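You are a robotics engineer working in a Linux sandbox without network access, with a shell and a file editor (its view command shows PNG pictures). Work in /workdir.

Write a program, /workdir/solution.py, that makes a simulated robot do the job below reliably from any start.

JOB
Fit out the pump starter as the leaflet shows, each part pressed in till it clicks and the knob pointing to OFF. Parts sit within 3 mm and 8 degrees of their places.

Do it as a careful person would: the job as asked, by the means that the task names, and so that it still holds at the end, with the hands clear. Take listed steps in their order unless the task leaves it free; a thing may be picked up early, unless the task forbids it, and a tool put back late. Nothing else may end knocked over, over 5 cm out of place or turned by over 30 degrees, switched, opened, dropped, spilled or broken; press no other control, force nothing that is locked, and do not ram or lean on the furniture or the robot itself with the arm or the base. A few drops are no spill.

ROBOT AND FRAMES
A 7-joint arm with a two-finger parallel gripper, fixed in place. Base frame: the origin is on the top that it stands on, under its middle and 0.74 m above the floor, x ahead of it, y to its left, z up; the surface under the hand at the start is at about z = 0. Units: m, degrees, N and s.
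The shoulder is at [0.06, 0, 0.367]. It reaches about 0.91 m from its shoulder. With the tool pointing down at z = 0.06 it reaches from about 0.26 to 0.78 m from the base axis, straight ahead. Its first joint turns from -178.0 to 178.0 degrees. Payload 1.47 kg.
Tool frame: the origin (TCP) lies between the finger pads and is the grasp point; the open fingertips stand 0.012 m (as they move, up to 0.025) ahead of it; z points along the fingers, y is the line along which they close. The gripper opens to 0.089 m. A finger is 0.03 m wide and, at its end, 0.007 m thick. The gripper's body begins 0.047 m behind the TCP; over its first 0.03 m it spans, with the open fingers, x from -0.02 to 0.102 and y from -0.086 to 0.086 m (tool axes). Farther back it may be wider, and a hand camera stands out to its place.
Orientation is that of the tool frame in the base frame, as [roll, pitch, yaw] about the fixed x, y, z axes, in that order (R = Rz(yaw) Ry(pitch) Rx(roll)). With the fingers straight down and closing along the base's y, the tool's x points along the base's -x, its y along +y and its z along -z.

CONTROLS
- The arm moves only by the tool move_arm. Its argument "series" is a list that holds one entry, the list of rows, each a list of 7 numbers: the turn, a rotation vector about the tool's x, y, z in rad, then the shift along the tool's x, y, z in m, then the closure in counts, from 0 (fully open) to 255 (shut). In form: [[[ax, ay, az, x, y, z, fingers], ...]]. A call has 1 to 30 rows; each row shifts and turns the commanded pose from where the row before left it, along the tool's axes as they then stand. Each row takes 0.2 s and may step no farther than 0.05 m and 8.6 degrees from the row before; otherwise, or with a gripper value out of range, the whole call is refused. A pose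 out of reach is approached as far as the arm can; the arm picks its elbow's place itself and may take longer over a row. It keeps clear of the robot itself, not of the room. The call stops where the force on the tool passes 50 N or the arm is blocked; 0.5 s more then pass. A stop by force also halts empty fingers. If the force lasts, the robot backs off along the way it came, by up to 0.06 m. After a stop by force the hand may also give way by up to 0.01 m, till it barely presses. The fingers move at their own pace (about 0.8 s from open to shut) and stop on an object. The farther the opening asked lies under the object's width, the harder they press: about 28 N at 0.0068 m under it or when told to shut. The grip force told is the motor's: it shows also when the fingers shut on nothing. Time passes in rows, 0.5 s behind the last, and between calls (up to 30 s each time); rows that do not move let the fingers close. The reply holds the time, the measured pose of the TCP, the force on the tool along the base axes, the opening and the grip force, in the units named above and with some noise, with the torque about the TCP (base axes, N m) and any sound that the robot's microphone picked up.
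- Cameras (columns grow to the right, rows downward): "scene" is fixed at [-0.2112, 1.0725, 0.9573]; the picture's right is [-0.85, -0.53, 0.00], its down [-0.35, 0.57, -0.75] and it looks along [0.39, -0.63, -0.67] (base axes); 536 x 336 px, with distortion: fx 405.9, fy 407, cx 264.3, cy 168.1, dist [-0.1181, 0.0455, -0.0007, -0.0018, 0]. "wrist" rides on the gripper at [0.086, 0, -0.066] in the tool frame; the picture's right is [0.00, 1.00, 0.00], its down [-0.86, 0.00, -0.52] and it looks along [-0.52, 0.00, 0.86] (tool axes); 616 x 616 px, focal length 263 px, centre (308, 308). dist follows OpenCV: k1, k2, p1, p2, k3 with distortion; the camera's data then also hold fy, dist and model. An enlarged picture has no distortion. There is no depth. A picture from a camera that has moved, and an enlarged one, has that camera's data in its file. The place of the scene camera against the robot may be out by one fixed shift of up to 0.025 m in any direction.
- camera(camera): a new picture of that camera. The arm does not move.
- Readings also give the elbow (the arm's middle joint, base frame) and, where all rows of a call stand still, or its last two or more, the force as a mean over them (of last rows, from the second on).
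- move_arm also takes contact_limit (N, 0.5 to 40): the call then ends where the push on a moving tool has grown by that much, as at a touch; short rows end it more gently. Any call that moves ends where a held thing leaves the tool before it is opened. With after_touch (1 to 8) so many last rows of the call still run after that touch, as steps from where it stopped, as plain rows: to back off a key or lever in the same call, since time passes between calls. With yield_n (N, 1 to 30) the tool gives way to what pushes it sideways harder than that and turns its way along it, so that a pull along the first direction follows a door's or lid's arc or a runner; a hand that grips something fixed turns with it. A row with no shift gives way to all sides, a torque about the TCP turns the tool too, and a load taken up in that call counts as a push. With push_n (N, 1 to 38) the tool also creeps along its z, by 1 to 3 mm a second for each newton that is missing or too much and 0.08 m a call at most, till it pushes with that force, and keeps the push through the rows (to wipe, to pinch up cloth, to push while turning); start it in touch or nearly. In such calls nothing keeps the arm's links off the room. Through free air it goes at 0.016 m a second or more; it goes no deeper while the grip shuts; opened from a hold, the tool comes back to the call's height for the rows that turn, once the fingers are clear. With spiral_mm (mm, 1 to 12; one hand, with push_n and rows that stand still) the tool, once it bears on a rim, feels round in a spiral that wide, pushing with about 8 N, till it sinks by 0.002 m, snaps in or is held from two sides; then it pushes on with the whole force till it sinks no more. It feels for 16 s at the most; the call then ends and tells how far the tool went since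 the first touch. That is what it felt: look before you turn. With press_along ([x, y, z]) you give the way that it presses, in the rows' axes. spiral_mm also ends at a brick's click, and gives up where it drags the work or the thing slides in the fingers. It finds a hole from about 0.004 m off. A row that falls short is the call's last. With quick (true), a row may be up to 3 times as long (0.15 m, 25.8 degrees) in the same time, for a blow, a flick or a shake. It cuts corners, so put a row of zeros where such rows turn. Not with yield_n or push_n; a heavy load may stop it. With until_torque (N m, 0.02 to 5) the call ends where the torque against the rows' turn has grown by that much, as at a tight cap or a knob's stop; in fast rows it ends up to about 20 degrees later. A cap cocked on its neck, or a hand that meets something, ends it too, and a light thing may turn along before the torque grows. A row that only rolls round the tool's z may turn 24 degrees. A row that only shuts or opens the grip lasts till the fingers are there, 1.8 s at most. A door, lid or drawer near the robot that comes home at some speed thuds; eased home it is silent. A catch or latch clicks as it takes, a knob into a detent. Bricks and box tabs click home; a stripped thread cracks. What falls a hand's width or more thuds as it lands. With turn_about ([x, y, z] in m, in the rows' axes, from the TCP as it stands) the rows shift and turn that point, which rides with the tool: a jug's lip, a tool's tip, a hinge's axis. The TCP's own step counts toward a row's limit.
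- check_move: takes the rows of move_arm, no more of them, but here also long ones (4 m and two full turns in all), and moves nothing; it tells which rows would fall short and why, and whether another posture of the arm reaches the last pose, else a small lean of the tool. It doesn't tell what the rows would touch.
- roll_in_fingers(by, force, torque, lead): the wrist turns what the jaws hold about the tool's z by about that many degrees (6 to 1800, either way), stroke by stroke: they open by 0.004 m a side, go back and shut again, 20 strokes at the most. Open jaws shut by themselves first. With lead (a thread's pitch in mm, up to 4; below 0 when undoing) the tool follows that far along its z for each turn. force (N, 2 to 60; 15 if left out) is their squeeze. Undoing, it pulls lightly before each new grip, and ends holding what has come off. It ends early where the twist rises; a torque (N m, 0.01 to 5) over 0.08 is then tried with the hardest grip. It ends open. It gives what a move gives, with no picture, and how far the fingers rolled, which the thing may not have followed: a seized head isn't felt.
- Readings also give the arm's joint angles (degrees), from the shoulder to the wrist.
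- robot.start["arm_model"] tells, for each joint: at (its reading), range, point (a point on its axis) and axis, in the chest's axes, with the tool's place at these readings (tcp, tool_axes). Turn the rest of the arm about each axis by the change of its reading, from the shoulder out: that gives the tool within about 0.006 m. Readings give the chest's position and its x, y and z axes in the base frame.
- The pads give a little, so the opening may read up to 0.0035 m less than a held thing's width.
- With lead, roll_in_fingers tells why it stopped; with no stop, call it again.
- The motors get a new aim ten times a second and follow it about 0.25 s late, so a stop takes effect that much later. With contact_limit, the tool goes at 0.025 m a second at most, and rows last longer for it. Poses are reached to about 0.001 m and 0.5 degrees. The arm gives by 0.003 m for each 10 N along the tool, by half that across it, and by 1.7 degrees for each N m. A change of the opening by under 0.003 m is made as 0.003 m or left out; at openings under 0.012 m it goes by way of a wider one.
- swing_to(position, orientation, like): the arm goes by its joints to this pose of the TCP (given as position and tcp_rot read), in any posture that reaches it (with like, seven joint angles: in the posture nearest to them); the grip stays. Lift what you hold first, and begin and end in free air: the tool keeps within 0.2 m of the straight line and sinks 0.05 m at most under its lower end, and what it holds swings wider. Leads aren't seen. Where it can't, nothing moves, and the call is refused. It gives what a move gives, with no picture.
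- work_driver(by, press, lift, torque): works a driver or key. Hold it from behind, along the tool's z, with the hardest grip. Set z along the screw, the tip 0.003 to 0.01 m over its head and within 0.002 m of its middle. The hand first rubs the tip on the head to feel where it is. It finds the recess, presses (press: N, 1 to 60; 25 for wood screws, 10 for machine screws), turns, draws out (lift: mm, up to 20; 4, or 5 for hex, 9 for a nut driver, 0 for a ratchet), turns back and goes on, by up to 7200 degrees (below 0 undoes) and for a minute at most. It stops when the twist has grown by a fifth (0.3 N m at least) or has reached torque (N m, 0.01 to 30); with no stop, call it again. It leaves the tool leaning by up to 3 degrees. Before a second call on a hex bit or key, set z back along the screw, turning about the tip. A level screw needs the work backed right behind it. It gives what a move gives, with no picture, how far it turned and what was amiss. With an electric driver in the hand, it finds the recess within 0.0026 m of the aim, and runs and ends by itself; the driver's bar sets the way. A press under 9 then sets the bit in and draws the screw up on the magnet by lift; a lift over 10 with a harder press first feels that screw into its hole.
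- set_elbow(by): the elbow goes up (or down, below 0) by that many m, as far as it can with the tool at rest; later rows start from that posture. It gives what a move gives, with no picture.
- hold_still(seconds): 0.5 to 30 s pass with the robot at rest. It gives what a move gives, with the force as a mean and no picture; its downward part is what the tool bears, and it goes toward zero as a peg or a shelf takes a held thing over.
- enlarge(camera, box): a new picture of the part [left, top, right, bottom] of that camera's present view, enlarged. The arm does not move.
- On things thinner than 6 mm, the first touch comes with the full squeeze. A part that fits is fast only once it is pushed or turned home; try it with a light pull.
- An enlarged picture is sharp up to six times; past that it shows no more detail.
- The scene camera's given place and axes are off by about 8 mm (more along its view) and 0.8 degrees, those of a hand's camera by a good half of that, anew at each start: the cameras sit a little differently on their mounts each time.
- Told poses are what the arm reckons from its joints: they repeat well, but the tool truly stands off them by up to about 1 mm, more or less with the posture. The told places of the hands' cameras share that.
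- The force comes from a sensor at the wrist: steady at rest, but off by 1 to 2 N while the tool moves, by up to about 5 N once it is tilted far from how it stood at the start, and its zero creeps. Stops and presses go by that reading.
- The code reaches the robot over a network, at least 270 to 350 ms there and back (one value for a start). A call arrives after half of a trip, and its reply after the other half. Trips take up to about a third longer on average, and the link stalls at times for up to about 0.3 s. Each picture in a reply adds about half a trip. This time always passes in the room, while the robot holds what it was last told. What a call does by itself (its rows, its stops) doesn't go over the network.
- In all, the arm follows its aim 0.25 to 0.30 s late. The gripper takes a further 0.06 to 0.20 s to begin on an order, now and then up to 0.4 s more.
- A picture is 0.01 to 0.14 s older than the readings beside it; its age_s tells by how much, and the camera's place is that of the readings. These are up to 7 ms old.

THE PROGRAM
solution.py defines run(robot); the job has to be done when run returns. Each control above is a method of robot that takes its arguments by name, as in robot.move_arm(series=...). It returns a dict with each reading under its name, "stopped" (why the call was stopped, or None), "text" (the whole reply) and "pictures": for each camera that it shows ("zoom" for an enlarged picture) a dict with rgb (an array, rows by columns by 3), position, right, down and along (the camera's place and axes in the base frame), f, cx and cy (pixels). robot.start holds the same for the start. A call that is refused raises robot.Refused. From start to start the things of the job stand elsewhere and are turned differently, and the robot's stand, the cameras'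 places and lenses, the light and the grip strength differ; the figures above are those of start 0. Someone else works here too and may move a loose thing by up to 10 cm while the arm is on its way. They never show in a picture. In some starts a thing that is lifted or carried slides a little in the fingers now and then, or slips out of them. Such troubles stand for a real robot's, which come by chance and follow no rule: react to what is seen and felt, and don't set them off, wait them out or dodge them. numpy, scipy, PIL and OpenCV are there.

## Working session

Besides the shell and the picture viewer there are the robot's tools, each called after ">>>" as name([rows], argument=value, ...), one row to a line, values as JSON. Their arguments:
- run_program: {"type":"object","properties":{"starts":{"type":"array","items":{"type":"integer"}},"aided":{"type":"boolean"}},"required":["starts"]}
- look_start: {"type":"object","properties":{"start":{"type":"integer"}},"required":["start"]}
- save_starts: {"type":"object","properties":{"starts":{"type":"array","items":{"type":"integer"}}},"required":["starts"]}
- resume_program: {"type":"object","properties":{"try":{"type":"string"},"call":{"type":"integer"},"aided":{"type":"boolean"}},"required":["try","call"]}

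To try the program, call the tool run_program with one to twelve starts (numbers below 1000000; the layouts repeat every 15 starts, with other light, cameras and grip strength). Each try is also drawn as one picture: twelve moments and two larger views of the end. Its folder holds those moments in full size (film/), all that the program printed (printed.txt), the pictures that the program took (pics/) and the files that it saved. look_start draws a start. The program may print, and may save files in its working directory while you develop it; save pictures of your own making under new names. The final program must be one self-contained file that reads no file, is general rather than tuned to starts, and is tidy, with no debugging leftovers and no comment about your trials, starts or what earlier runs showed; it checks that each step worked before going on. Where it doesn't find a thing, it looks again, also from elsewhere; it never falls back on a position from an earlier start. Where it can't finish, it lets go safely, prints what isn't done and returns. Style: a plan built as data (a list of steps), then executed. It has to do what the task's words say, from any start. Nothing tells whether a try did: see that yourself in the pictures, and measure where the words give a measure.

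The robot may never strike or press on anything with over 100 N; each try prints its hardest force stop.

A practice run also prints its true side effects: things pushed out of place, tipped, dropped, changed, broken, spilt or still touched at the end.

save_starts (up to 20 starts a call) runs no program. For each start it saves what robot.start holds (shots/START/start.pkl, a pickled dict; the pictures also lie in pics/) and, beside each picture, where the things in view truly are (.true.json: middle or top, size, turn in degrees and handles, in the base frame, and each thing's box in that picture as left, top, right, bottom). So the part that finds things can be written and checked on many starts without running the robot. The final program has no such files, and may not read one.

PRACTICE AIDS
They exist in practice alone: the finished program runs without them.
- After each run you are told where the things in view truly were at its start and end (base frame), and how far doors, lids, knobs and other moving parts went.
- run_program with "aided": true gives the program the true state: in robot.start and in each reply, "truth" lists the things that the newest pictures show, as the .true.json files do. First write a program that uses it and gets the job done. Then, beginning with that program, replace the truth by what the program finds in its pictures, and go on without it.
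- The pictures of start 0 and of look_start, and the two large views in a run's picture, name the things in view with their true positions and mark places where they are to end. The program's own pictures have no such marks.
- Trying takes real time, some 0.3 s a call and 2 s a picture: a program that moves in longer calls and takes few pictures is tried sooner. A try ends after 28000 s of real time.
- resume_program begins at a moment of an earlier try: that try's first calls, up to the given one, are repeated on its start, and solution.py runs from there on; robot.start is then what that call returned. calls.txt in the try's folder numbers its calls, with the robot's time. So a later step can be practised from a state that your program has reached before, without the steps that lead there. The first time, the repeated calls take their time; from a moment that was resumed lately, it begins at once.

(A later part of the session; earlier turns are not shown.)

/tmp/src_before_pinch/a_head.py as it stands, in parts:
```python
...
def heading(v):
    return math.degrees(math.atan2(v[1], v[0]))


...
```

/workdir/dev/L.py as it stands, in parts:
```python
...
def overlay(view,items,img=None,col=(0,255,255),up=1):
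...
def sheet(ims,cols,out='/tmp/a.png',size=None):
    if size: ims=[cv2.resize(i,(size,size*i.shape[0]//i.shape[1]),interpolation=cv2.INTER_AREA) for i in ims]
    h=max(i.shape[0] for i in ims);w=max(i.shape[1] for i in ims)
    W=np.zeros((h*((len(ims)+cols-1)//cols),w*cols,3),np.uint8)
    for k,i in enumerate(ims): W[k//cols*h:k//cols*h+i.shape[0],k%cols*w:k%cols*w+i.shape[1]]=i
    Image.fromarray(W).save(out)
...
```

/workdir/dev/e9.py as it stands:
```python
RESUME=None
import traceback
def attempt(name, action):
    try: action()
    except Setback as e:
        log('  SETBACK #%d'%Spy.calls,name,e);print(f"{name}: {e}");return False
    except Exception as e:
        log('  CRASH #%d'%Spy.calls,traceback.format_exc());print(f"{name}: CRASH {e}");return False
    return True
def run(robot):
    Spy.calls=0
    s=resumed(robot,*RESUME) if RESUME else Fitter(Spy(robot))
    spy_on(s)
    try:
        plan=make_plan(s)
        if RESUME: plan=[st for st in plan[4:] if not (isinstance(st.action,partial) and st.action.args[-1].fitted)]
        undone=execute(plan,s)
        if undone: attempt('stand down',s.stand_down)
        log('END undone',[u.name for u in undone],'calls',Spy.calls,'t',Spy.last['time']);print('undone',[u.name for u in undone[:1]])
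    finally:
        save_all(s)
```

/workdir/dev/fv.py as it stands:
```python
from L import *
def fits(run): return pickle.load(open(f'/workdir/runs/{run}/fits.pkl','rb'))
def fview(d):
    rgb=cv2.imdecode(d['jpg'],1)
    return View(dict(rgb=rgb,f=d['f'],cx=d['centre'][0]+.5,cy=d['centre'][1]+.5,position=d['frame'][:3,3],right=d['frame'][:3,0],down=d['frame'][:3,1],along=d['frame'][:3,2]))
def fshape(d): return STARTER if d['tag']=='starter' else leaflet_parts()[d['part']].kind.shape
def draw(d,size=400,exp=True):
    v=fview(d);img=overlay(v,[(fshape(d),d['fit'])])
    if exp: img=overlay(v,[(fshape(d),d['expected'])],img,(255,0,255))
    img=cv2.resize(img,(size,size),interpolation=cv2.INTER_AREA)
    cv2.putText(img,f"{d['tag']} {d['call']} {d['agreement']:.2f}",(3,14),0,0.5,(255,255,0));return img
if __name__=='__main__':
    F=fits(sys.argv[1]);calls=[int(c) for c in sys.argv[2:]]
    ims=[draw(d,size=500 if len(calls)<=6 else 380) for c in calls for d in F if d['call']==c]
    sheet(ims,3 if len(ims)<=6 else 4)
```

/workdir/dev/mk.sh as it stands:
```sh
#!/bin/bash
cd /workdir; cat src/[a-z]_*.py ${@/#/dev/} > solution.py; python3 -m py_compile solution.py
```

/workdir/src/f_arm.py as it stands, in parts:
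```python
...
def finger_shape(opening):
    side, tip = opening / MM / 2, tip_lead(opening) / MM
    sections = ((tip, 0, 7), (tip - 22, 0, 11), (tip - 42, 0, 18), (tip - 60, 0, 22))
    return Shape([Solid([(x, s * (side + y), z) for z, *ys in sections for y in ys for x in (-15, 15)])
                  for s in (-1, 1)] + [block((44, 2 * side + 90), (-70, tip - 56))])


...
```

>>> run_program(starts=[61,68])

```text
start 61: the program ran to its end; ended at 1221 s after 857 calls; force stops 0; side effects: none; picture: runs/027_start61/film.png
truly, at the start (base frame, m): black start capacitor middle [0.644, -0.294, 0.018], turned -42.0 degrees; silver run capacitor middle [0.56, -0.233, 0.014], turned 1.0 degrees; orange plug-in relay middle [0.617, -0.033, 0.011], turned -76.0 degrees; green overload trip middle [0.707, -0.462, 0.013], turned -69.0 degrees; cartridge fuse middle [0.599, -0.14, 0.007], turned 47.0 degrees; cartridge fuse middle [0.763, -0.236, 0.007], turned 88.0 degrees; red link plug middle [0.463, -0.151, 0.007], turned -24.0 degrees; yellow link plug middle [0.643, -0.216, 0.007], turned -38.0 degrees; blue link plug middle [0.582, -0.39, 0.007], turned 131.0 degrees; clear starter cover middle [0.126, -0.333, 0.04], turned 160.0 degrees; black pointer knob middle [0.309, -0.166, 0.008], turned 66.0 degrees
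truly, at the end (base frame, m): black start capacitor middle [0.504, -0.306, 0.04], turned 14.0 degrees; silver run capacitor middle [0.448, -0.306, 0.037], turned 6.0 degrees; orange plug-in relay middle [0.395, -0.306, 0.034], turned 0.0 degrees; green overload trip middle [0.339, -0.306, 0.033], turned 180.0 degrees; cartridge fuse middle [0.514, -0.239, 0.023], turned 0.0 degrees; cartridge fuse middle [0.478, -0.239, 0.023], turned 0.0 degrees; red link plug middle [0.437, -0.239, 0.026], turned -180.0 degrees; yellow link plug middle [0.403, -0.239, 0.026], turned -180.0 degrees; blue link plug middle [0.369, -0.239, 0.026], turned 0.0 degrees; clear starter cover middle [0.42, -0.27, 0.054], turned -180.0 degrees; black pointer knob middle [0.329, -0.241, 0.085], turned 179.0 degrees; pump starter leaflet middle [0.42, -0.559, 0.133], turned 180.0 degrees
fit the overload trip: it is not where it was
Every part is pressed home and the knob points to OFF.

start 68: the program ran to its end; ended at 1389 s after 923 calls; force stops 0; side effects: none; picture: runs/027_start68/film.png
truly, at the start (base frame, m): black start capacitor middle [0.716, -0.19, 0.018], turned -54.0 degrees; silver run capacitor middle [0.807, -0.263, 0.014], turned 32.0 degrees; orange plug-in relay middle [0.506, -0.371, 0.011], turned -10.0 degrees; green overload trip middle [0.533, -0.304, 0.013], turned -37.0 degrees; cartridge fuse middle [0.329, -0.41, 0.007], turned 81.0 degrees; cartridge fuse middle [0.624, -0.106, 0.007], turned -9.0 degrees; red link plug middle [0.791, -0.356, 0.007], turned 111.0 degrees; yellow link plug middle [0.426, -0.407, 0.007], turned 43.0 degrees; blue link plug middle [0.614, -0.244, 0.007], turned -5.0 degrees; clear starter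 cover middle [0.03, -0.359, 0.04], turned 175.0 degrees; black pointer knob middle [0.247, -0.093, 0.008], turned 133.0 degrees
truly, at the end (base frame, m): black start capacitor middle [0.404, -0.306, 0.04], turned 30.0 degrees; silver run capacitor middle [0.348, -0.306, 0.037], turned -108.0 degrees; orange plug-in relay middle [0.295, -0.306, 0.035], turned 0.0 degrees; green overload trip middle [0.239, -0.306, 0.033], turned 179.0 degrees; cartridge fuse middle [0.414, -0.239, 0.023], turned -180.0 degrees; cartridge fuse middle [0.378, -0.24, 0.023], turned 0.0 degrees; red link plug middle [0.337, -0.239, 0.026], turned -1.0 degrees; yellow link plug middle [0.303, -0.239, 0.026], turned 0.0 degrees; blue link plug middle [0.269, -0.239, 0.026], turned 0.0 degrees; clear starter cover middle [0.32, -0.27, 0.054], turned -180.0 degrees; black pointer knob middle [0.229, -0.241, 0.085], turned -180.0 degrees; pump starter leaflet middle [0.337, -0.57, 0.133], turned 178.0 degrees
fit the run capacitor: it is not where it was
Every part is pressed home and the knob points to OFF.
```

View /workdir/runs/027_start61/film.png

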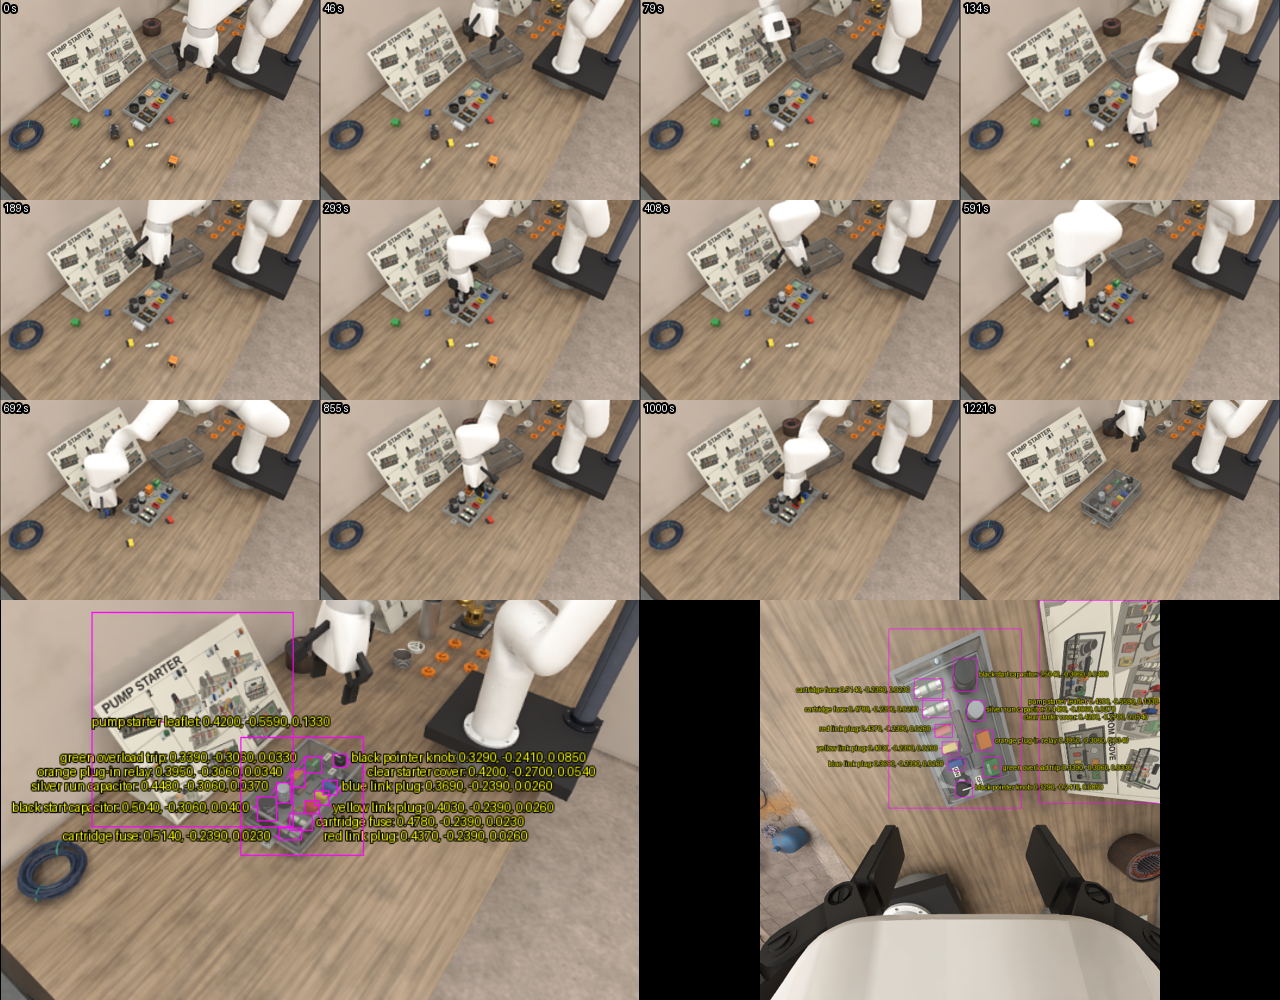

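```bash
cd /workdir/dev; cp ../solution.py clean_027.py; ./mk.sh trace.py e9.py; tail -3 ../solution.py
```

```text
        log('END undone',[u.name for u in undone],'calls',Spy.calls,'t',Spy.last['time']);print('undone',[u.name for u in undone[:1]])
    finally:
        save_all(s)
```

>>> run_program(starts=[60,62,63,64,65,66,67,69])

```text
start 60: the program ran to its end; ended at 1436 s after 924 calls; force stops 0; side effects: none; picture: runs/028_start60/film.png
truly, at the start (base frame, m): black start capacitor middle [0.414, 0.443, 0.018], turned -111.0 degrees; silver run capacitor middle [0.419, 0.186, 0.014], turned 164.0 degrees; orange plug-in relay middle [0.18, 0.513, 0.011], turned -44.0 degrees; green overload trip middle [0.333, 0.397, 0.013], turned 174.0 degrees; cartridge fuse middle [0.191, 0.274, 0.007], turned 46.0 degrees; cartridge fuse middle [0.261, 0.551, 0.007], turned 90.0 degrees; red link plug middle [0.173, 0.188, 0.007], turned 10.0 degrees; yellow link plug middle [0.369, 0.314, 0.007], turned 57.0 degrees; blue link plug middle [0.581, 0.457, 0.007], turned -101.0 degrees; clear starter cover middle [0.243, -0.089, 0.04], turned -104.0 degrees; black pointer knob middle [0.378, -0.003, 0.008], turned 13.0 degrees
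truly, at the end (base frame, m): black start capacitor middle [0.356, 0.254, 0.04], turned 78.0 degrees; silver run capacitor middle [0.356, 0.198, 0.037], turned 19.0 degrees; orange plug-in relay middle [0.356, 0.145, 0.034], turned -90.0 degrees; green overload trip middle [0.356, 0.089, 0.033], turned -90.0 degrees; cartridge fuse middle [0.289, 0.228, 0.023], turned 90.0 degrees; cartridge fuse middle [0.289, 0.264, 0.023], turned 90.0 degrees; red link plug middle [0.289, 0.187, 0.026], turned 90.0 degrees; yellow link plug middle [0.289, 0.153, 0.026], turned 90.0 degrees; blue link plug middle [0.289, 0.119, 0.026], turned 90.0 degrees; clear starter cover middle [0.32, 0.17, 0.054], turned -90.0 degrees; black pointer knob middle [0.291, 0.079, 0.085], turned -90.0 degrees; pump starter leaflet middle [0.596, 0.12, 0.133], turned -99.0 degrees
fit the yellow link plug: the fingers met something
undone []

start 62: the program ran to its end; ended at 1443 s after 934 calls; force stops 0; side effects: none; picture: runs/028_start62/film.png
truly, at the start (base frame, m): black start capacitor middle [0.679, 0.447, 0.018], turned 29.0 degrees; silver run capacitor middle [0.389, 0.3, 0.014], turned 100.0 degrees; orange plug-in relay middle [0.694, 0.266, 0.011], turned 156.0 degrees; green overload trip middle [0.571, 0.316, 0.013], turned -140.0 degrees; cartridge fuse middle [0.387, 0.17, 0.007], turned -75.0 degrees; cartridge fuse middle [0.741, 0.379, 0.007], turned 54.0 degrees; red link plug middle [0.685, 0.142, 0.007], turned -170.0 degrees; yellow link plug middle [0.838, 0.15, 0.007], turned -29.0 degrees; blue link plug middle [0.492, 0.253, 0.007], turned -176.0 degrees; clear starter cover middle [0.329, -0.105, 0.04], turned -123.0 degrees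; black pointer knob middle [0.307, 0.175, 0.008], turned -145.0 degrees
truly, at the end (base frame, m): black start capacitor middle [0.572, 0.14, 0.04], turned 138.0 degrees; silver run capacitor middle [0.533, 0.1, 0.037], turned 24.0 degrees; orange plug-in relay middle [0.496, 0.063, 0.034], turned 45.0 degrees; green overload trip middle [0.456, 0.023, 0.033], turned -135.0 degrees; cartridge fuse middle [0.533, 0.194, 0.023], turned -135.0 degrees; cartridge fuse middle [0.507, 0.169, 0.023], turned 45.0 degrees; red link plug middle [0.478, 0.14, 0.026], turned 45.0 degrees; yellow link plug middle [0.454, 0.116, 0.026], turned -135.0 degrees; blue link plug middle [0.43, 0.092, 0.026], turned 45.0 degrees; clear starter cover middle [0.488, 0.106, 0.054], turned -135.0 degrees; black pointer knob middle [0.402, 0.062, 0.085], turned -144.0 degrees; pump starter leaflet middle [0.679, -0.124, 0.133], turned -136.0 degrees
fit the run capacitor: it has shifted in the fingers
fit the run capacitor: it is not where it was
undone []

start 63: the program ran to its end; ended at 1465 s after 999 calls; force stops 0; side effects: none; picture: runs/028_start63/film.png
truly, at the start (base frame, m): black start capacitor middle [0.014, -0.194, 0.018], turned 55.0 degrees; silver run capacitor middle [0.154, -0.193, 0.014], turned -104.0 degrees; orange plug-in relay middle [0.32, -0.141, 0.011], turned 136.0 degrees; green overload trip middle [0.495, -0.229, 0.013], turned -148.0 degrees; cartridge fuse middle [0.223, -0.371, 0.007], turned -69.0 degrees; cartridge fuse middle [0.168, 0.091, 0.007], turned 74.0 degrees; red link plug middle [0.276, -0.309, 0.007], turned 6.0 degrees; yellow link plug middle [0.257, -0.128, 0.007], turned 114.0 degrees; blue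 link plug middle [0.293, 0.083, 0.007], turned -48.0 degrees; clear starter cover middle [0.553, -0.542, 0.04], turned -19.0 degrees; black pointer knob middle [0.582, -0.308, 0.008], turned 148.0 degrees; pump starter leaflet middle [0.608, -0.081, 0.133], turned -47.0 degrees
truly, at the end (base frame, m): black start capacitor middle [0.355, -0.205, 0.04], turned -6.0 degrees; silver run capacitor middle [0.394, -0.244, 0.037], turned 100.0 degrees; orange plug-in relay middle [0.432, -0.282, 0.034], turned 135.0 degrees; green overload trip middle [0.472, -0.322, 0.033], turned -45.0 degrees; cartridge fuse middle [0.3, -0.246, 0.023], turned -45.0 degrees; cartridge fuse middle [0.326, -0.271, 0.023], turned -45.0 degrees; red link plug middle [0.355, -0.3, 0.026], turned -45.0 degrees; yellow link plug middle [0.379, -0.324, 0.026], turned -46.0 degrees; blue link plug middle [0.403, -0.348, 0.026], turned 135.0 degrees; clear starter cover middle [0.389, -0.29, 0.054], turned -45.0 degrees; black pointer knob middle [0.433, -0.375, 0.085], turned -45.0 degrees; pump starter leaflet middle [0.614, -0.077, 0.133], turned -46.0 degrees
fit the overload trip: the arm stopped on its way (the held thing left the tool; the commanded pose is now the measured one)
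fit the overload trip: it has shifted in the fingers
undone []

start 64: the program ran to its end; ended at 1314 s after 873 calls; force stops 0; side effects: none; picture: runs/028_start64/film.png
truly, at the start (base frame, m): black start capacitor middle [0.283, 0.085, 0.018], turned 101.0 degrees; silver run capacitor middle [0.386, -0.011, 0.014], turned 174.0 degrees; orange plug-in relay middle [0.366, 0.34, 0.011], turned -128.0 degrees; green overload trip middle [0.287, 0.248, 0.013], turned 56.0 degrees; cartridge fuse middle [0.486, -0.218, 0.007], turned -96.0 degrees; cartridge fuse middle [0.204, -0.018, 0.007], turned -28.0 degrees; red link plug middle [0.413, 0.124, 0.007], turned 143.0 degrees; yellow link plug middle [0.391, 0.181, 0.007], turned 124.0 degrees; blue link plug middle [0.23, 0.138, 0.007], turned -81.0 degrees; clear starter cover middle [0.806, -0.252, 0.04], turned -55.0 degrees; black pointer knob middle [0.509, -0.328, 0.008], turned 175.0 degrees
truly, at the end (base frame, m): black start capacitor middle [0.496, 0.007, 0.04], turned 122.0 degrees; silver run capacitor middle [0.536, -0.032, 0.037], turned -45.0 degrees; orange plug-in relay middle [0.573, -0.07, 0.034], turned -45.0 degrees; green overload trip middle [0.613, -0.109, 0.033], turned -45.0 degrees; cartridge fuse middle [0.442, -0.033, 0.023], turned 135.0 degrees; cartridge fuse middle [0.467, -0.058, 0.023], turned -45.0 degrees; red link plug middle [0.496, -0.087, 0.026], turned 135.0 degrees; yellow link plug middle [0.52, -0.112, 0.026], turned 135.0 degrees; blue link plug middle [0.545, -0.136, 0.026], turned -45.0 degrees; clear starter cover middle [0.53, -0.078, 0.054], turned -45.0 degrees; black pointer knob middle [0.574, -0.163, 0.085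], turned -45.0 degrees; pump starter leaflet middle [0.675, 0.139, 0.133], turned -42.0 degrees
undone []

start 65: the program ran to its end; ended at 1296 s after 844 calls; force stops 0; side effects: none; picture: runs/028_start65/film.png
truly, at the start (base frame, m): black start capacitor middle [0.661, -0.128, 0.018], turned 93.0 degrees; silver run capacitor middle [0.343, -0.317, 0.014], turned 88.0 degrees; orange plug-in relay middle [0.723, 0.001, 0.011], turned -162.0 degrees; green overload trip middle [0.59, -0.361, 0.013], turned -4.0 degrees; cartridge fuse middle [0.475, 0.022, 0.007], turned -169.0 degrees; cartridge fuse middle [0.522, -0.369, 0.007], turned -43.0 degrees; red link plug middle [0.635, -0.293, 0.007], turned -180.0 degrees; yellow link plug middle [0.833, -0.103, 0.007], turned -14.0 degrees; blue link plug middle [0.704, -0.233, 0.007], turned 72.0 degrees; clear starter cover middle [0.055, -0.266, 0.04], turned 162.0 degrees; black pointer knob middle [0.348, -0.024, 0.008], turned -100.0 degrees
truly, at the end (base frame, m): black start capacitor middle [0.454, -0.256, 0.04], turned -150.0 degrees; silver run capacitor middle [0.398, -0.256, 0.037], turned -43.0 degrees; orange plug-in relay middle [0.345, -0.256, 0.034], turned 180.0 degrees; green overload trip middle [0.289, -0.256, 0.033], turned 180.0 degrees; cartridge fuse middle [0.428, -0.189, 0.023], turned 180.0 degrees; cartridge fuse middle [0.464, -0.19, 0.023], turned 0.0 degrees; red link plug middle [0.387, -0.189, 0.026], turned 0.0 degrees; yellow link plug middle [0.353, -0.189, 0.026], turned -180.0 degrees; blue link plug middle [0.319, -0.189, 0.026], turned 0.0 degrees; clear starter cover middle [0.37, -0.22, 0.054], turned 180.0 degrees; black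 pointer knob middle [0.279, -0.191, 0.085], turned -180.0 degrees; pump starter leaflet middle [0.329, -0.523, 0.133], turned 179.0 degrees
fit the run capacitor: it does not find its socket
undone []

start 66: the program ran to its end; ended at 1339 s after 907 calls; force stops 0; side effects: none; picture: runs/028_start66/film.png
truly, at the start (base frame, m): black start capacitor middle [0.468, -0.172, 0.018], turned 103.0 degrees; silver run capacitor middle [0.491, 0.017, 0.014], turned -149.0 degrees; orange plug-in relay middle [0.691, -0.35, 0.011], turned 57.0 degrees; green overload trip middle [0.498, -0.071, 0.013], turned 42.0 degrees; cartridge fuse middle [0.675, -0.111, 0.007], turned 146.0 degrees; cartridge fuse middle [0.259, -0.369, 0.007], turned 119.0 degrees; red link plug middle [0.797, -0.196, 0.007], turned 156.0 degrees; yellow link plug middle [0.608, -0.172, 0.007], turned -64.0 degrees; blue link plug middle [0.315, -0.175, 0.007], turned 170.0 degrees; clear starter cover middle [0.034, -0.262, 0.04], turned 171.0 degrees; black pointer knob middle [0.429, -0.387, 0.008], turned 162.0 degrees
truly, at the end (base frame, m): black start capacitor middle [0.454, -0.306, 0.04], turned 23.0 degrees; silver run capacitor middle [0.398, -0.306, 0.037], turned 16.0 degrees; orange plug-in relay middle [0.345, -0.306, 0.034], turned 0.0 degrees; green overload trip middle [0.289, -0.306, 0.033], turned 180.0 degrees; cartridge fuse middle [0.428, -0.239, 0.023], turned 180.0 degrees; cartridge fuse middle [0.464, -0.24, 0.023], turned 0.0 degrees; red link plug middle [0.387, -0.239, 0.026], turned 0.0 degrees; yellow link plug middle [0.353, -0.239, 0.026], turned 180.0 degrees; blue link plug middle [0.319, -0.239, 0.026], turned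 1.0 degrees; clear starter cover middle [0.37, -0.27, 0.054], turned -180.0 degrees; black pointer knob middle [0.279, -0.241, 0.085], turned -179.0 degrees; pump starter leaflet middle [0.238, -0.536, 0.133], turned 175.0 degrees
undone []

start 67: the program ran to its end; ended at 1290 s after 855 calls; force stops 0; side effects: none; picture: runs/028_start67/film.png
truly, at the start (base frame, m): black start capacitor middle [0.598, 0.279, 0.018], turned -89.0 degrees; silver run capacitor middle [0.517, 0.21, 0.014], turned 10.0 degrees; orange plug-in relay middle [0.453, 0.297, 0.011], turned 99.0 degrees; green overload trip middle [0.736, 0.354, 0.013], turned 38.0 degrees; cartridge fuse middle [0.756, 0.204, 0.007], turned -102.0 degrees; cartridge fuse middle [0.785, 0.305, 0.007], turned 123.0 degrees; red link plug middle [0.624, 0.108, 0.007], turned -92.0 degrees; yellow link plug middle [0.566, 0.007, 0.007], turned 165.0 degrees; blue link plug middle [0.433, 0.201, 0.007], turned -36.0 degrees; clear starter cover middle [0.227, -0.234, 0.04], turned -135.0 degrees; black pointer knob middle [0.484, -0.128, 0.008], turned 13.0 degrees; pump starter leaflet middle [0.66, -0.155, 0.133], turned -135.0 degrees
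truly, at the end (base frame, m): black start capacitor middle [0.502, 0.069, 0.04], turned 135.0 degrees; silver run capacitor middle [0.462, 0.03, 0.037], turned 75.0 degrees; orange plug-in relay middle [0.425, -0.008, 0.034], turned 45.0 degrees; green overload trip middle [0.385, -0.047, 0.033], turned -135.0 degrees; cartridge fuse middle [0.462, 0.124, 0.023], turned 45.0 degrees; cartridge fuse middle [0.437, 0.098, 0.023], turned 45.0 degrees; red link plug middle [0.407, 0.069, 0.026], turned -135.0 degrees; yellow link plug middle [0.383, 0.045, 0.026], turned 46.0 degrees; blue link plug middle [0.359, 0.021, 0.026], turned -135.0 degrees; clear starter cover middle [0.417, 0.035, 0.054], turned -135.0 degrees; black pointer knob middle [0.332, -0.008, 0.085], turned -135.0 degrees; pump starter leaflet middle [0.66, -0.155, 0.133], turned -135.0 degrees
fit the overload trip: it has turned too far in the fingers
fit the overload trip: the arm stopped on its way (the held thing left the tool; the commanded pose is now the measured one)
undone []

start 69: the program ran to its end; ended at 1301 s after 858 calls; force stops 0; side effects: none; picture: runs/028_start69/film.png
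truly, at the start (base frame, m): black start capacitor middle [0.691, -0.096, 0.018], turned -154.0 degrees; silver run capacitor middle [0.373, -0.094, 0.014], turned 18.0 degrees; orange plug-in relay middle [0.277, 0.112, 0.011], turned -170.0 degrees; green overload trip middle [0.408, 0.2, 0.013], turned 77.0 degrees; cartridge fuse middle [0.555, 0.129, 0.007], turned -146.0 degrees; cartridge fuse middle [0.192, 0.244, 0.007], turned 171.0 degrees; red link plug middle [0.341, 0.078, 0.007], turned 24.0 degrees; yellow link plug middle [0.276, -0.093, 0.007], turned -32.0 degrees; blue link plug middle [0.384, -0.178, 0.007], turned -171.0 degrees; clear starter cover middle [0.69, -0.365, 0.04], turned -10.0 degrees; black pointer knob middle [0.547, -0.242, 0.008], turned 140.0 degrees; pump starter leaflet middle [0.767, 0.108, 0.133], turned -44.0 degrees
truly, at the end (base frame, m): black start capacitor middle [0.496, 0.007, 0.04], turned -84.0 degrees; silver run capacitor middle [0.536, -0.032, 0.037], turned -59.0 degrees; orange plug-in relay middle [0.573, -0.07, 0.034], turned 135.0 degrees; green overload trip middle [0.613, -0.109, 0.033], turned -45.0 degrees; cartridge fuse middle [0.442, -0.033, 0.023], turned 135.0 degrees; cartridge fuse middle [0.468, -0.058, 0.023], turned 135.0 degrees; red link plug middle [0.496, -0.087, 0.026], turned 135.0 degrees; yellow link plug middle [0.52, -0.112, 0.026], turned -45.0 degrees; blue link plug middle [0.545, -0.136, 0.026], turned -45.0 degrees; clear starter cover middle [0.53, -0.078, 0.054], turned -45.0 degrees; black pointer knob middle [0.574, -0.163, 0.085], turned -45.0 degrees; pump starter leaflet middle [0.767, 0.108, 0.133], turned -44.0 degrees
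undone []
```

```bash
cd /workdir; sed -n '/== knob/,$p' runs/028_start62/trace.txt | tail -32 | cut -c1-250; cd dev; python3 an.py 028
```

```text
== knob call 784
== cover call 788
 move #792 SEAT -12>-12 w15 skew0 c1.4 from [ 0.33 -0.1 ] to [0.49 0.11]
  confirm #796 a0.98 s0.86 [-0.99 -1.18 -0.73 0.15 -0.15 0.01]
  first #800 a0.96 s0.55 a0 0.96 w16.0 [-0.72 -0.32 2.04 0.00 -0.74 -0.11]
  hold #803 a0.94 s0.56 a0 0.94 w16.0 same
  hold #806 a0.95 s0.56 a0 0.95 w16.0 same
  starter #807 a0.74 s0.46 [-0.64 -0.98 -0.28 -0.02 0.02 0.04]
  press #812 from [0.27 0.23 10.07 -0.06 -0.05 -0.38]
     7.2:-0 4.7:0 1.9:-0 0.9:3 0.9:10 0.8:16 0.8:19 0.8:24(4) 0.7:28 0.6:32 -0.4:36* -> CLICK [0.47 0.83 -0.43 -0.13 -0.40 -0.33] F [0.2 0.  1.6]
  inspect #827 a0.93 s0.86 [-0.01 -0.49 -0.55 0.23 -0.06 -0.17]
== knob call 846
 move #850 SEAT 12>12 w26 skew0 c0.7 from [0.3  0.18] to [0.4  0.06]
  confirm #853 a0.96 s1.00 [0.50 -1.75 -0.83 -0.16 0.03 -0.18]
  first #857 a0.96 s0.75 a0 0.96 w26.1 [0.65 -0.28 -0.01 -0.03 0.07 0.09]
  hold #861 a0.92 s0.74 a0 0.92 w26.1 same
  hold #864 a0.95 s0.74 a0 0.95 w26.1 same
  starter #865 a0.74 s0.42 [-0.13 -0.46 -0.17 0.01 -0.01 -0.02]
  press #872 from [0.01 0.35 10.75 0.18 0.04 -0.26]
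     8.2:0 6.1:0 3.4:0 1.4:0 1.0:5 0.8:13 0.8:18(5) 0.7:22 -1.0:22 -3.0:25 -> none [-0.29 -0.35 -2.65 -0.32 -1.01 -0.14] F [0.4 0.3 0.5]
  inspect #884 a0.70 s0.70 [0.17 -1.01 0.11 1.32 -0.10 -16.06]
  inspect #887 a0.79 s1.00 [0.19 -1.24 -0.22 0.26 0.25 -16.10]
  press #897 from [0.08 0.27 11.20 -0.14 -0.00 -0.17]
     9.5:0 7.5:-0 3.6:0 1.8:0 0.4:2 0.3:8 0.2:15(4) 0.2:18 0.1:25 -0.8:27* -> CLICK [-0.02 0.77 -0.60 0.21 -0.22 -0.07] F [-0.5  0.   1.1]
  inspect #911 a0.79 s1.00 [0.46 -1.06 -1.48 0.62 0.78 -15.85]
   #916 POSTURE [ 24.  -1.   1. 139. -11.  42.  53.] [10.3, -0.9, 13.9, 138.8, -10.8, 42.6, 52.8]
   #917 POSTURE [ 28.  -0.   0. 135. -14.  46.  97.] [11.6, -0.6, 15.8, 135.3, -13.7, 45.5, 97.0]
END undone [] calls 934 t 1442.9
##### 028_start60
   overload  | hold #352 a0.99 s0.70 a0 0.34 w26.0 [-3.86 -0.26 8.09 0.41 -4.87 -0.27]
   yellow li | #582 t876 move_arm stopped in row 11: FORCE F [-0.3, 0.0, -1.0]
   yellow li | SETBACK #584 fit the yellow link plug the fingers met something
   cover | starter #826 a0.51 s0.46 [-0.10 0.21 -0.10 0.01 0.00 0.02]
   knob | 8.5:3 8.5:8 -> none
   knob | 8.5:1 8.5:11 -> none
   knob | #897 t1397 move_arm the tool went since the first touch: [0.0001, 0.0001, -0.0075] / stopped in row 5: it sank and bears again, or is held from two sides; the commanded p
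   knob | END undone [] calls 924 t 1435.4
##### 028_start62
   run capac | hold #171 a0.16 s0.53 a0 0.06 w23.8 same
   run capac | SETBACK #171 fit the run capacitor it has shifted in the fingers
   run capac | #178 t270 move_arm stopped in row 19: FORCE F [0.4, 0.1, 0.7]
   run capac | LOSE run capacitor #180 [0.36 0.3  0.01]
   run capac | LOSE run capacitor #187 [0.36 0.3  0.01]
   run capac | confirm #187 a0.00 s1.00 [0.00 0.00 0.00 0.00 0.00 0.00]
   run capac | SETBACK #187 fit the run capacitor it is not where it was
   knob | 0.8:18(5) 0.7:22 -1.0:22 -3.0:25 -> none
   knob | inspect #884 a0.70 s0.70 [0.17 -1.01 0.11 1.32 -0.10 -16.06]
   knob | END undone [] calls 934 t 1442.9
##### 028_start63
    | REFUSED swing_to it found no way there; nothing moved
   overload  | #379 t568 swing_to stopped: LEFT TOOL F [-1.6, -0.4, 0.0]
   overload  | SETBACK #379 fit the overload trip the arm stopped on its way (LEFT TOOL)
   overload  | LOSE overload trip #383 [ 0.51 -0.24  0.06]
   overload  | CHANGE #399
   overload  | TUMBLED #412 a0.98 s1.00 share1.01 up [ 0.45 -0.87  0.22] at [ 0.53 -0.17  0.01] 2s
   overload  | first #420 a0.34 s0.79 a0 0.34 w31.9 same
   overload  | hold #423 a0.29 s0.71 a0 0.14 w28.8 same
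   overload  | SETBACK #423 fit the overload trip it has shifted in the fingers
   overload  | #428 t646 move_arm stopped in row 19: FORCE F [0.1, -0.1, -0.1]
   overload  | LOSE overload trip #430 [ 0.52 -0.2   0.01]
   second fu | move #559 bench 48>48 w14 skew0 c5.2 from [0.17 0.09] to [ 0.28 -0.4 ]
   knob | 0.8:21(4) 0.6:23 -1.6:23 -4.1:24 -> none
   knob | END undone [] calls 998 t 1464.5
##### 028_start64
   blue link | first #523 a0.69 s0.61 a0 0.69 w30.0 [0.97 0.08 0.23 -0.05 -0.11 -0.32]
   knob | END undone [] calls 873 t 1313.9
##### 028_start65
   run capac | hold #198 a0.66 s0.71 a0 0.58 w27.4 same
   run capac | #200 t308 move_arm stopped in row 3: FORCE F [-0.3, 0.1, 0.6]
   run capac | SETBACK #201 fit the run capacitor it does not find its socket
   run capac | #203 t314 move_arm stopped in row 1: LEFT TOOL F [-0.3, -0.2, 0.2]
   run capac | LOSE run capacitor #205 [ 0.4  -0.26  0.09]
   knob | END undone [] calls 844 t 1295.4
##### 028_start66
   second fu | 8.3:1 6.9:3 6.3:7 -> none
   knob | END undone [] calls 907 t 1338.9
##### 028_start67
   relay | hold #254 a0.99 s0.46 a0 0.32 w22.0 [-1.39 0.01 7.46 -0.01 -0.89 0.04]
   overload  | SETBACK #300 fit the overload trip it has turned too far in the fingers
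   overload  | #305 t453 move_arm stopped in row 27: FORCE F [0.3, 0.1, 0.2]
   overload  | LOSE overload trip #307 [0.72 0.37 0.01]
   overload  | #321 t480 swing_to stopped: LEFT TOOL F [0.5, 0.5, -0.3]
   overload  | SETBACK #321 fit the overload trip the arm stopped on its way (LEFT TOOL)
   overload  | LOSE overload trip #325 [0.6  0.29 0.08]
   cover | REFUSED swing_to it found no way there; nothing moved
   knob | END undone [] calls 854 t 1289.9
##### 028_start69
   cover | starter #775 a0.58 s0.53 [0.26 -0.01 0.20 0.01 -0.01 -0.08]
   knob | END undone [] calls 858 t 1300.5
```

```bash
cd /workdir/dev; cat > /tmp/x.py <<'E'
from fv import *
ims=[]
F=fits('028_start62')
for call in (853,857,864,884,887,911):
    d=[d for d in F if d['call']==call][0]
    v=fview(d);v.screens=[(finger_shape(d['opening']),d['tool'])]
    img=overlay(v,[(fshape(d),d['fit'])],np.uint8(255*(v.rgb/255)**.7))
    h=img.shape[0];img=cv2.resize(img[h//6:-h//6,h//6:-h//6],(440,440));cv2.putText(img,f"{d['call']} {d['agreement']:.2f} yaw {heading(d['fit'][:3,0]):.1f}",(3,14),0,0.5,(255,255,0));ims.append(img)
sheet(ims,3)
E
PYTHONPATH=.:$PYTHONPATH OMP_NUM_THREADS=1 python3 /tmp/x.py; ls ../runs/028_start62; sed -n '872,890p' ../runs/028_start62/calls.txt | cut -c1-200
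```

```text
calls.txt
check.pkl
film
film.png
first.pkl
fits.pkl
pics
printed.txt
solution.py
stray.pkl
trace.txt
872 1355.5 s move_arm
873 1356.5 s move_arm
874 1357.6 s move_arm
875 1358.7 s move_arm
876 1359.8 s move_arm
877 1360.9 s move_arm
878 1362.0 s move_arm
879 1363.2 s move_arm
880 1364.3 s move_arm
881 1365.4 s move_arm
882 1366.5 s move_arm
883 1368.1 s move_arm
884 1368.5 s enlarge
885 1371.0 s move_arm
886 1372.7 s move_arm
887 1373.1 s enlarge
888 1376.1 s move_arm
889 1377.6 s swing_to
890 1378.7 s move_arm
```

View /tmp/a.png

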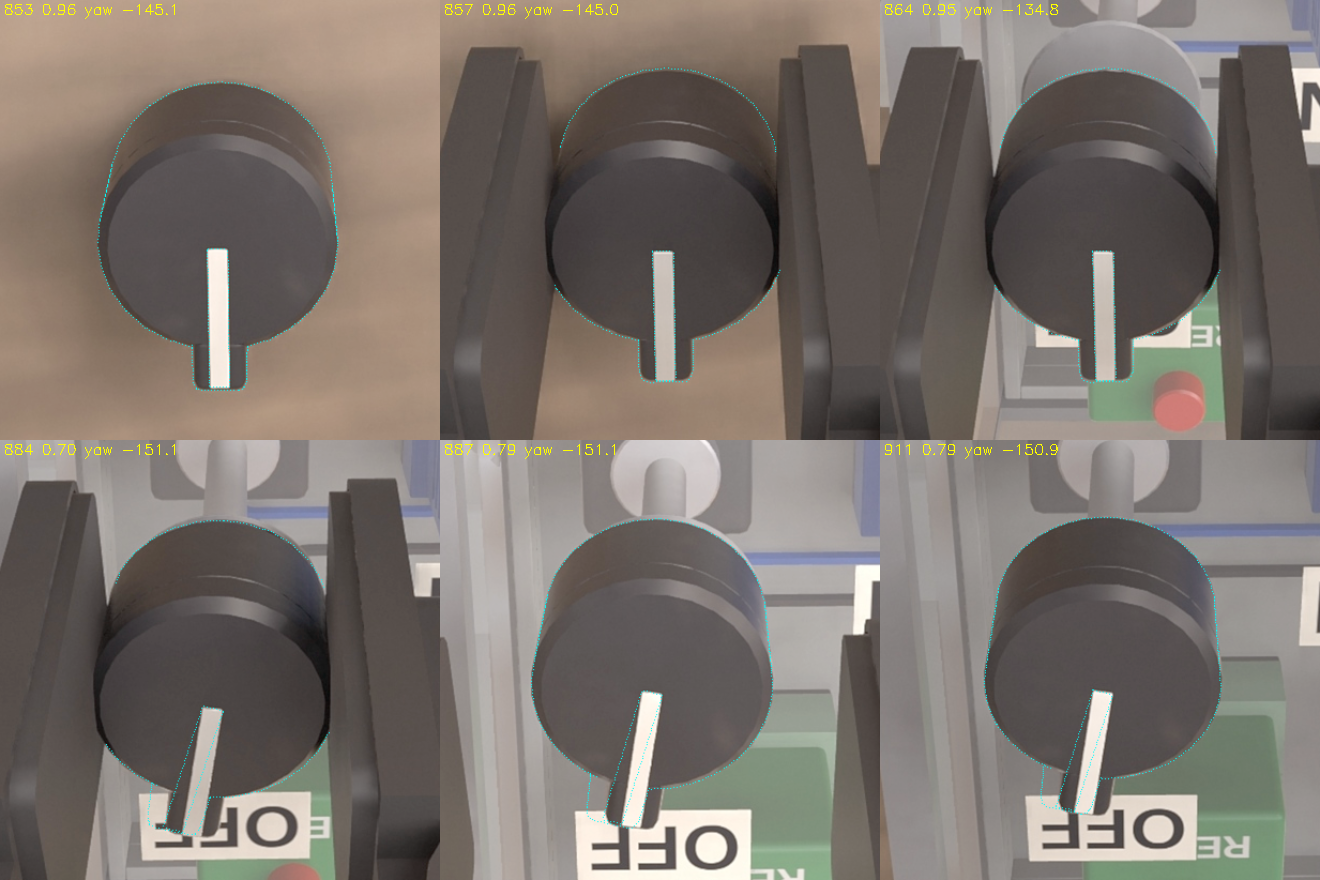

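```bash
cd /workdir; grep -A8 "== yellow" runs/028_start60/trace.txt | cut -c1-200; grep -B1 -A12 "== run cap" runs/028_start65/trace.txt | tail -22| cut -c1-200; sed -n 1,174p src/g_room.py
```

```text
== yellow link plug call 571
 move #574 bench -0>-0 w30 skew0 c2.4 from [0.38 0.33] to [0.32 0.39]
  confirm #580 a1.00 s1.00 [0.11 0.86 -0.01 0.09 0.10 -0.06]
   #582 t876 move_arm stopped in row 11: FORCE F [-0.3, 0.0, -1.0]
  SETBACK #584 fit the yellow link plug the fingers met something
 move #587 bench -24>-24 w30 skew0 c2.5 from [0.38 0.33] to [0.32 0.39]
  confirm #591 a1.00 s1.00 [0.78 -0.36 -0.02 -0.02 0.35 -0.22]
  first #595 a1.00 s0.69 a0 1.00 w30.0 [0.13 0.08 0.57 0.04 0.18 -0.05]
  hold #598 a1.00 s0.69 a0 1.00 w30.0 same
  inspect #134 a0.95 s0.62 [-0.23 0.05 0.10 0.10 -0.60 -0.00]
== run capacitor call 146
 move #149 bench -0>-0 w50 skew0 c0.7 from [ 0.32 -0.32] to [ 0.28 -0.35]
  confirm #153 a1.00 s0.97 [-0.18 0.44 -0.06 -0.00 -0.01 0.07]
  first #157 a0.98 s0.63 a0 0.98 w50.2 [-0.08 0.03 -0.30 -0.01 0.00 -0.06]
  hold #160 a0.96 s0.63 a0 0.96 w50.2 same
 move #165 bench -25>65 w28 skew0 c1.9 from [ 0.28 -0.35] to [ 0.31 -0.35]
  confirm #171 a1.00 s1.00 [0.19 2.15 0.11 -0.00 -0.18 -0.13]
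  first #175 a0.99 s0.77 a0 0.99 w27.7 [-0.23 0.19 0.51 -0.06 -0.03 -0.14]
  hold #181 a0.99 s0.77 a0 0.99 w27.7 same
 move #186 SEAT -0>-0 w28 skew0 c0.2 from [ 0.31 -0.35] to [ 0.4  -0.26]
  confirm #191 a0.99 s1.00 [-0.07 0.43 0.15 0.04 0.02 -0.00]
  first #195 a0.95 s0.59 a0 0.95 w28.1 [-0.51 0.13 -0.12 -0.08 0.04 -0.00]
  hold #198 a0.66 s0.71 a0 0.58 w27.4 same
# ---------------------------------------------------------------------------------------------
# Keeping clear of things
# ---------------------------------------------------------------------------------------------

class Setback(Exception):
    """Something did not go as planned; the step may be tried again."""


class Chart:
    """Which cells of the bench were last seen bare, and which held something unknown."""
    CLUTTER_HEIGHT = 0.06

    def __init__(self):
        self.grid = Grid(4 * MM)
        self.bare, self.taken = np.zeros(self.grid.shape, bool), np.zeros(self.grid.shape, bool)
        self.to_clutter = np.ones(self.grid.shape)

    def update(self, view, bench, things):
        rgb = self.grid.rectify(view, 0, things)
        seen = ndimage.binary_erosion(rgb.any(2), iterations=2)
        bare = paint_maps(rgb, bench)["bench"] > 0.25
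        steep = np.linalg.norm(self.grid.xy - view.eye[:2], axis=2) < 0.7 * view.eye[2]
        taken = seen & ndimage.binary_opening(~bare, np.ones((2, 2))) & (steep | ~self.bare)
        self.bare, self.taken = (self.bare | seen & bare) & ~taken, (self.taken & ~(seen & bare)) | taken
        self.measure()

    def explain(self, shape, frame):
        """What was charted round a thing that is now known is that thing."""
        middle = carry(frame, shape.middle)
        self.taken &= np.linalg.norm(self.grid.xy - middle[:2], axis=2) > 1.6 * shape.radius
        self.measure()

    def measure(self):
        if self.taken.any():
            self.to_clutter = ndimage.distance_transform_edt(~self.taken) * self.grid.pitch


class Room:
    """The bench, its clutter, and a box or a cylinder round each solid of the known things."""
    SIGHT = 0.2

    def __init__(self, things, chart):
        self.things, self.chart = things, chart

    def distance(self, points):
        """How far each point keeps from the things and the clutter."""
        over = np.maximum(points[:, 2] - Chart.CLUTTER_HEIGHT, 0)
        gap = np.hypot(self.chart.to_clutter[self.chart.grid.cells(points)], over)
        for shape, frame in self.things:
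            local = carry(inverse(frame), points)
            near = np.flatnonzero(((local > shape.low - self.SIGHT) & (local < shape.high + self.SIGHT)).all(1))
            for solid in shape.solids if len(near) else ():
                low, high = solid.corners.min(0), solid.corners.max(0)
                out = np.abs(local[near] - (low + high) / 2) - (high - low) / 2
                rounding = (high - low)[0] / 2 * solid.turned
                side = np.hypot(*np.maximum(out[:, :2] + rounding, 0).T) - rounding
                gap[near] = np.minimum(gap[near], np.hypot(np.maximum(side, 0), np.maximum(out[:, 2], 0)))
        return gap

    def clearance(self, balls):
        """How far each ball (x, y, z, radius) keeps from everything, the bench included."""
        gap = self.distance(balls[..., :3].reshape(-1, 3)).reshape(balls.shape[:-1])
        return np.minimum(gap, balls[..., 2] + MM) - balls[..., 3]


def placed(balls, tools):
    """Balls that ride with the tool, at each of these poses."""
    centres = balls[:, :3] @ tools[:, :3, :3].transpose(0, 2, 1) + tools[:, None, :3, 3]
    return np.concatenate([centres, np.broadcast_to(balls[:, 3:], (*centres.shape[:2], 1))], 2)


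def load_balls(shape, frame):
    """Balls on the walls and the top of the box round a thing that has this pose."""
    pitch = max(shape.radius / 4.5, 0.012)
    marks = [np.linspace(a, b, int((b - a) / pitch) + 2) for a, b in zip(shape.low + pitch / 4, shape.high - pitch / 4)]
    points = np.array(list(itertools.product(*marks)))
    points = points[((points == points.max(0)) | (points == points.min(0)) & [True, True, False]).any(1)]
    return np.c_[carry(frame, points), np.full(len(points), pitch / 3)]


@dataclass
class Reach:
    """A way of bringing the tool down to a pose, from a hover above it."""
    tool: np.ndarray
    hover: np.ndarray
    posture: np.ndarray
    opening: float
    cost: float


TUCKED = [(-35, 0, 125, 0, 80), (-10, 0, 110, 0, 80)]  # joints two to six with the hand high and close in


def shortest_path(lengths):
    """The nodes on the way from node 0 to node 1, if there is one; a length of 0 means no link."""
    before = csgraph.dijkstra(lengths, indices=0, return_predecessors=True)[1]
    path = [1] if before[1] >= 0 else []
    while path and path[0]:
        path.insert(0, before[path[0]])
    return path


class Navigator:
    """Finds postures, approaches and routes in a room."""

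    def __init__(self, chain, room):
        self.chain, self.room = chain, room

    def strain(self, q):
        """A cost for postures near a joint's end or with the elbow swung aside."""
        spare = np.degrees(np.minimum(q - self.chain.low, self.chain.high - q))
        return (ramp(spare, 28, 0) ** 2).sum(1) + np.abs(q[:, 2])

    def reaches(self, tools, opening, rise, slack=2 * MM, loads=None, slants=(0, 0.5, 1)):
        """For each tool pose its best Reach, or None.

        The fingers may come within slack of things. loads are the balls of what is held at each pose.
        """
        tools = np.array(tools)
        best = [None] * len(tools)
        hand = hand_balls(opening)
        least = np.where(np.arange(len(hand)) < FINGER_BALLS, slack, 6 * MM)
        q, reached = np.zeros((len(tools), 7)), (self.room.clearance(placed(hand, tools)) > least).all(1)
        if reached.any():
            q[reached], reached[reached.copy()] = self.chain.solve(tools[reached])
        for slant in slants:
            todo = [k for k in np.flatnonzero(reached) if best[k] is None]
            if not todo:
                break
            ways = (1 - slant) * Z - slant * tools[todo, :3, 2]
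            stages = np.repeat(tools[todo][None], 5, 0)
            stages[..., :3, 3] += np.multiply.outer([0, 0.15, 0.4, 0.7, 1], ways * rise / ways[:, 2:].clip(0.6))
            q_hover, ok = self.chain.solve(stages[-1], q[todo], 16)
            spare = self.room.clearance(placed(hand, stages.reshape(-1, 4, 4))).reshape(5, len(todo), -1) - least
            if loads is not None:
                lifts = np.pad(stages[..., :3, 3] - tools[todo, :3, 3], ((0, 0), (0, 0), (0, 1)))
                gaps = self.room.clearance(loads[todo] + lifts[:, :, None])
                ok &= (gaps[1:] >= np.minimum(gaps[0], 3 * MM) - 0.1 * MM).all((0, 2))
            arm = np.minimum(*[self.room.clearance(self.chain.arm_balls(p)).min(1) for p in (q[todo], q_hover)])
            ok &= (spare.min((0, 2)) > 0) & (arm > 0.01) & (np.abs(q_hover - q[todo]).max(1) < 0.7)
            cost = (0.5 * slant + (self.strain(q[todo]) + self.strain(q_hover)) / 2 + ramp(arm, 0.04, 0.01)
                    + ramp(spare[1:, :, :FINGER_BALLS].min((0, 2)), 4 * MM, 0) * 0.5
                    + ramp(spare[..., FINGER_BALLS:].min((0, 2)), 0.015, 0))
            for n in np.flatnonzero(ok):
                best[todo[n]] = Reach(tools[todo[n]], stages[-1, n], q_hover[n], opening, cost[n])
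        return best

    def clearance(self, q, balls):
        """The least gap of the hand, its load and the arm, for each posture."""
        hand = self.room.clearance(placed(balls, self.chain.forward(q)[0])).min(1)
        return np.minimum(hand, self.room.clearance(self.chain.arm_balls(q)).min(1))

    def detours(self, q):
        """Postures that lead from this one up into free air."""
        tool = self.chain.forward(q[None])[0][0]
        out = (tool[:3, 3] - SHOULDER) * [1, 1, 0]
        inward = -unit(out) * (np.linalg.norm(out) - 0.36)
        goals = [shifted(tool, z * Z + share * inward) for z, share in ((0.04, 0), (0.09, 0.15), (0.17, 0.4))]
        lifted, reached = self.chain.solve(goals, q, 24)
        return np.vstack([lifted[reached], *[np.r_[q[0] + q[2], np.radians(arm), q[6]] for arm in TUCKED]])

    def route(self, start, goal, balls, margin=0.016):
        """Postures that lead to the goal, with each leg between them free."""
        ends = np.array([start, goal])
        places, gaps = self.chain.forward(ends)[0][:, :3, 3], self.clearance(ends, balls)
        nodes = np.vstack([ends, np.vstack([self.detours(q) for q in ends]).clip(self.chain.low, self.chain.high)])

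        def spare(q):
            """The room to spare at each posture. Less is asked near an end that is cramped itself."""
            away = np.linalg.norm(self.chain.forward(q)[0][:, None, :3, 3] - places, axis=2)
            return self.clearance(q, balls) - np.minimum((gaps - 2 * MM + 0.1 * away).min(1), margin)

        @cache
        def spare_between(a, b):
```

```bash
cd /workdir/dev; cat t20.py; ls ../runs/028_start60/pics | wc -l;  ls ../runs/028_start60/pics | sed -n '200,204p'
```

```text
from L import *
run=sys.argv[1];a,b=map(int,sys.argv[2:4])
fs=[f for f in sorted(glob.glob(f'/workdir/runs/{run}/pics/*.png')) if a<=int(f.split('/')[-1].split('_')[0])<=b]
ims=[]
for f in fs[:12]:
    i=cv2.resize(np.array(Image.open(f).convert('RGB')),(370,370),interpolation=cv2.INTER_AREA);cv2.putText(i,f.split('/')[-1],(3,14),0,.5,(255,255,0));ims.append(i)
sheet(ims,4)
408
449_zoom.png
452_zoom.json
452_zoom.png
453_zoom.json
453_zoom.png
```

```bash
cd /workdir/dev; OMP_NUM_THREADS=1 python3 - <<'E'
from L import *
ims=[]
for run,a,b in (('028_start60',568,596),('028_start65',195,212),('028_start63',415,424)):
  fs=[f for f in sorted(glob.glob(f'/workdir/runs/{run}/pics/*.png')) if a<=int(f.split('/')[-1].split('_')[0])<=b]
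  print(run,[f.split('/')[-1] for f in fs])
  for f in fs[-5:] if run!='028_start63' else fs[-2:]:
    i=cv2.resize(np.array(Image.open(f).convert('RGB')),(330,330),interpolation=cv2.INTER_AREA);cv2.putText(i,run[-2:]+' '+f.split('/')[-1],(3,14),0,.5,(255,255,0));ims.append(i)
sheet(ims,4)
E
```

```text
028_start60 ['568_zoom.png', '574_zoom.png', '583_zoom.png', '588_zoom.png', '593_zoom.png', '596_zoom.png']
028_start65 ['204_zoom.png', '209_zoom.png']
028_start63 ['421_zoom.png']
```

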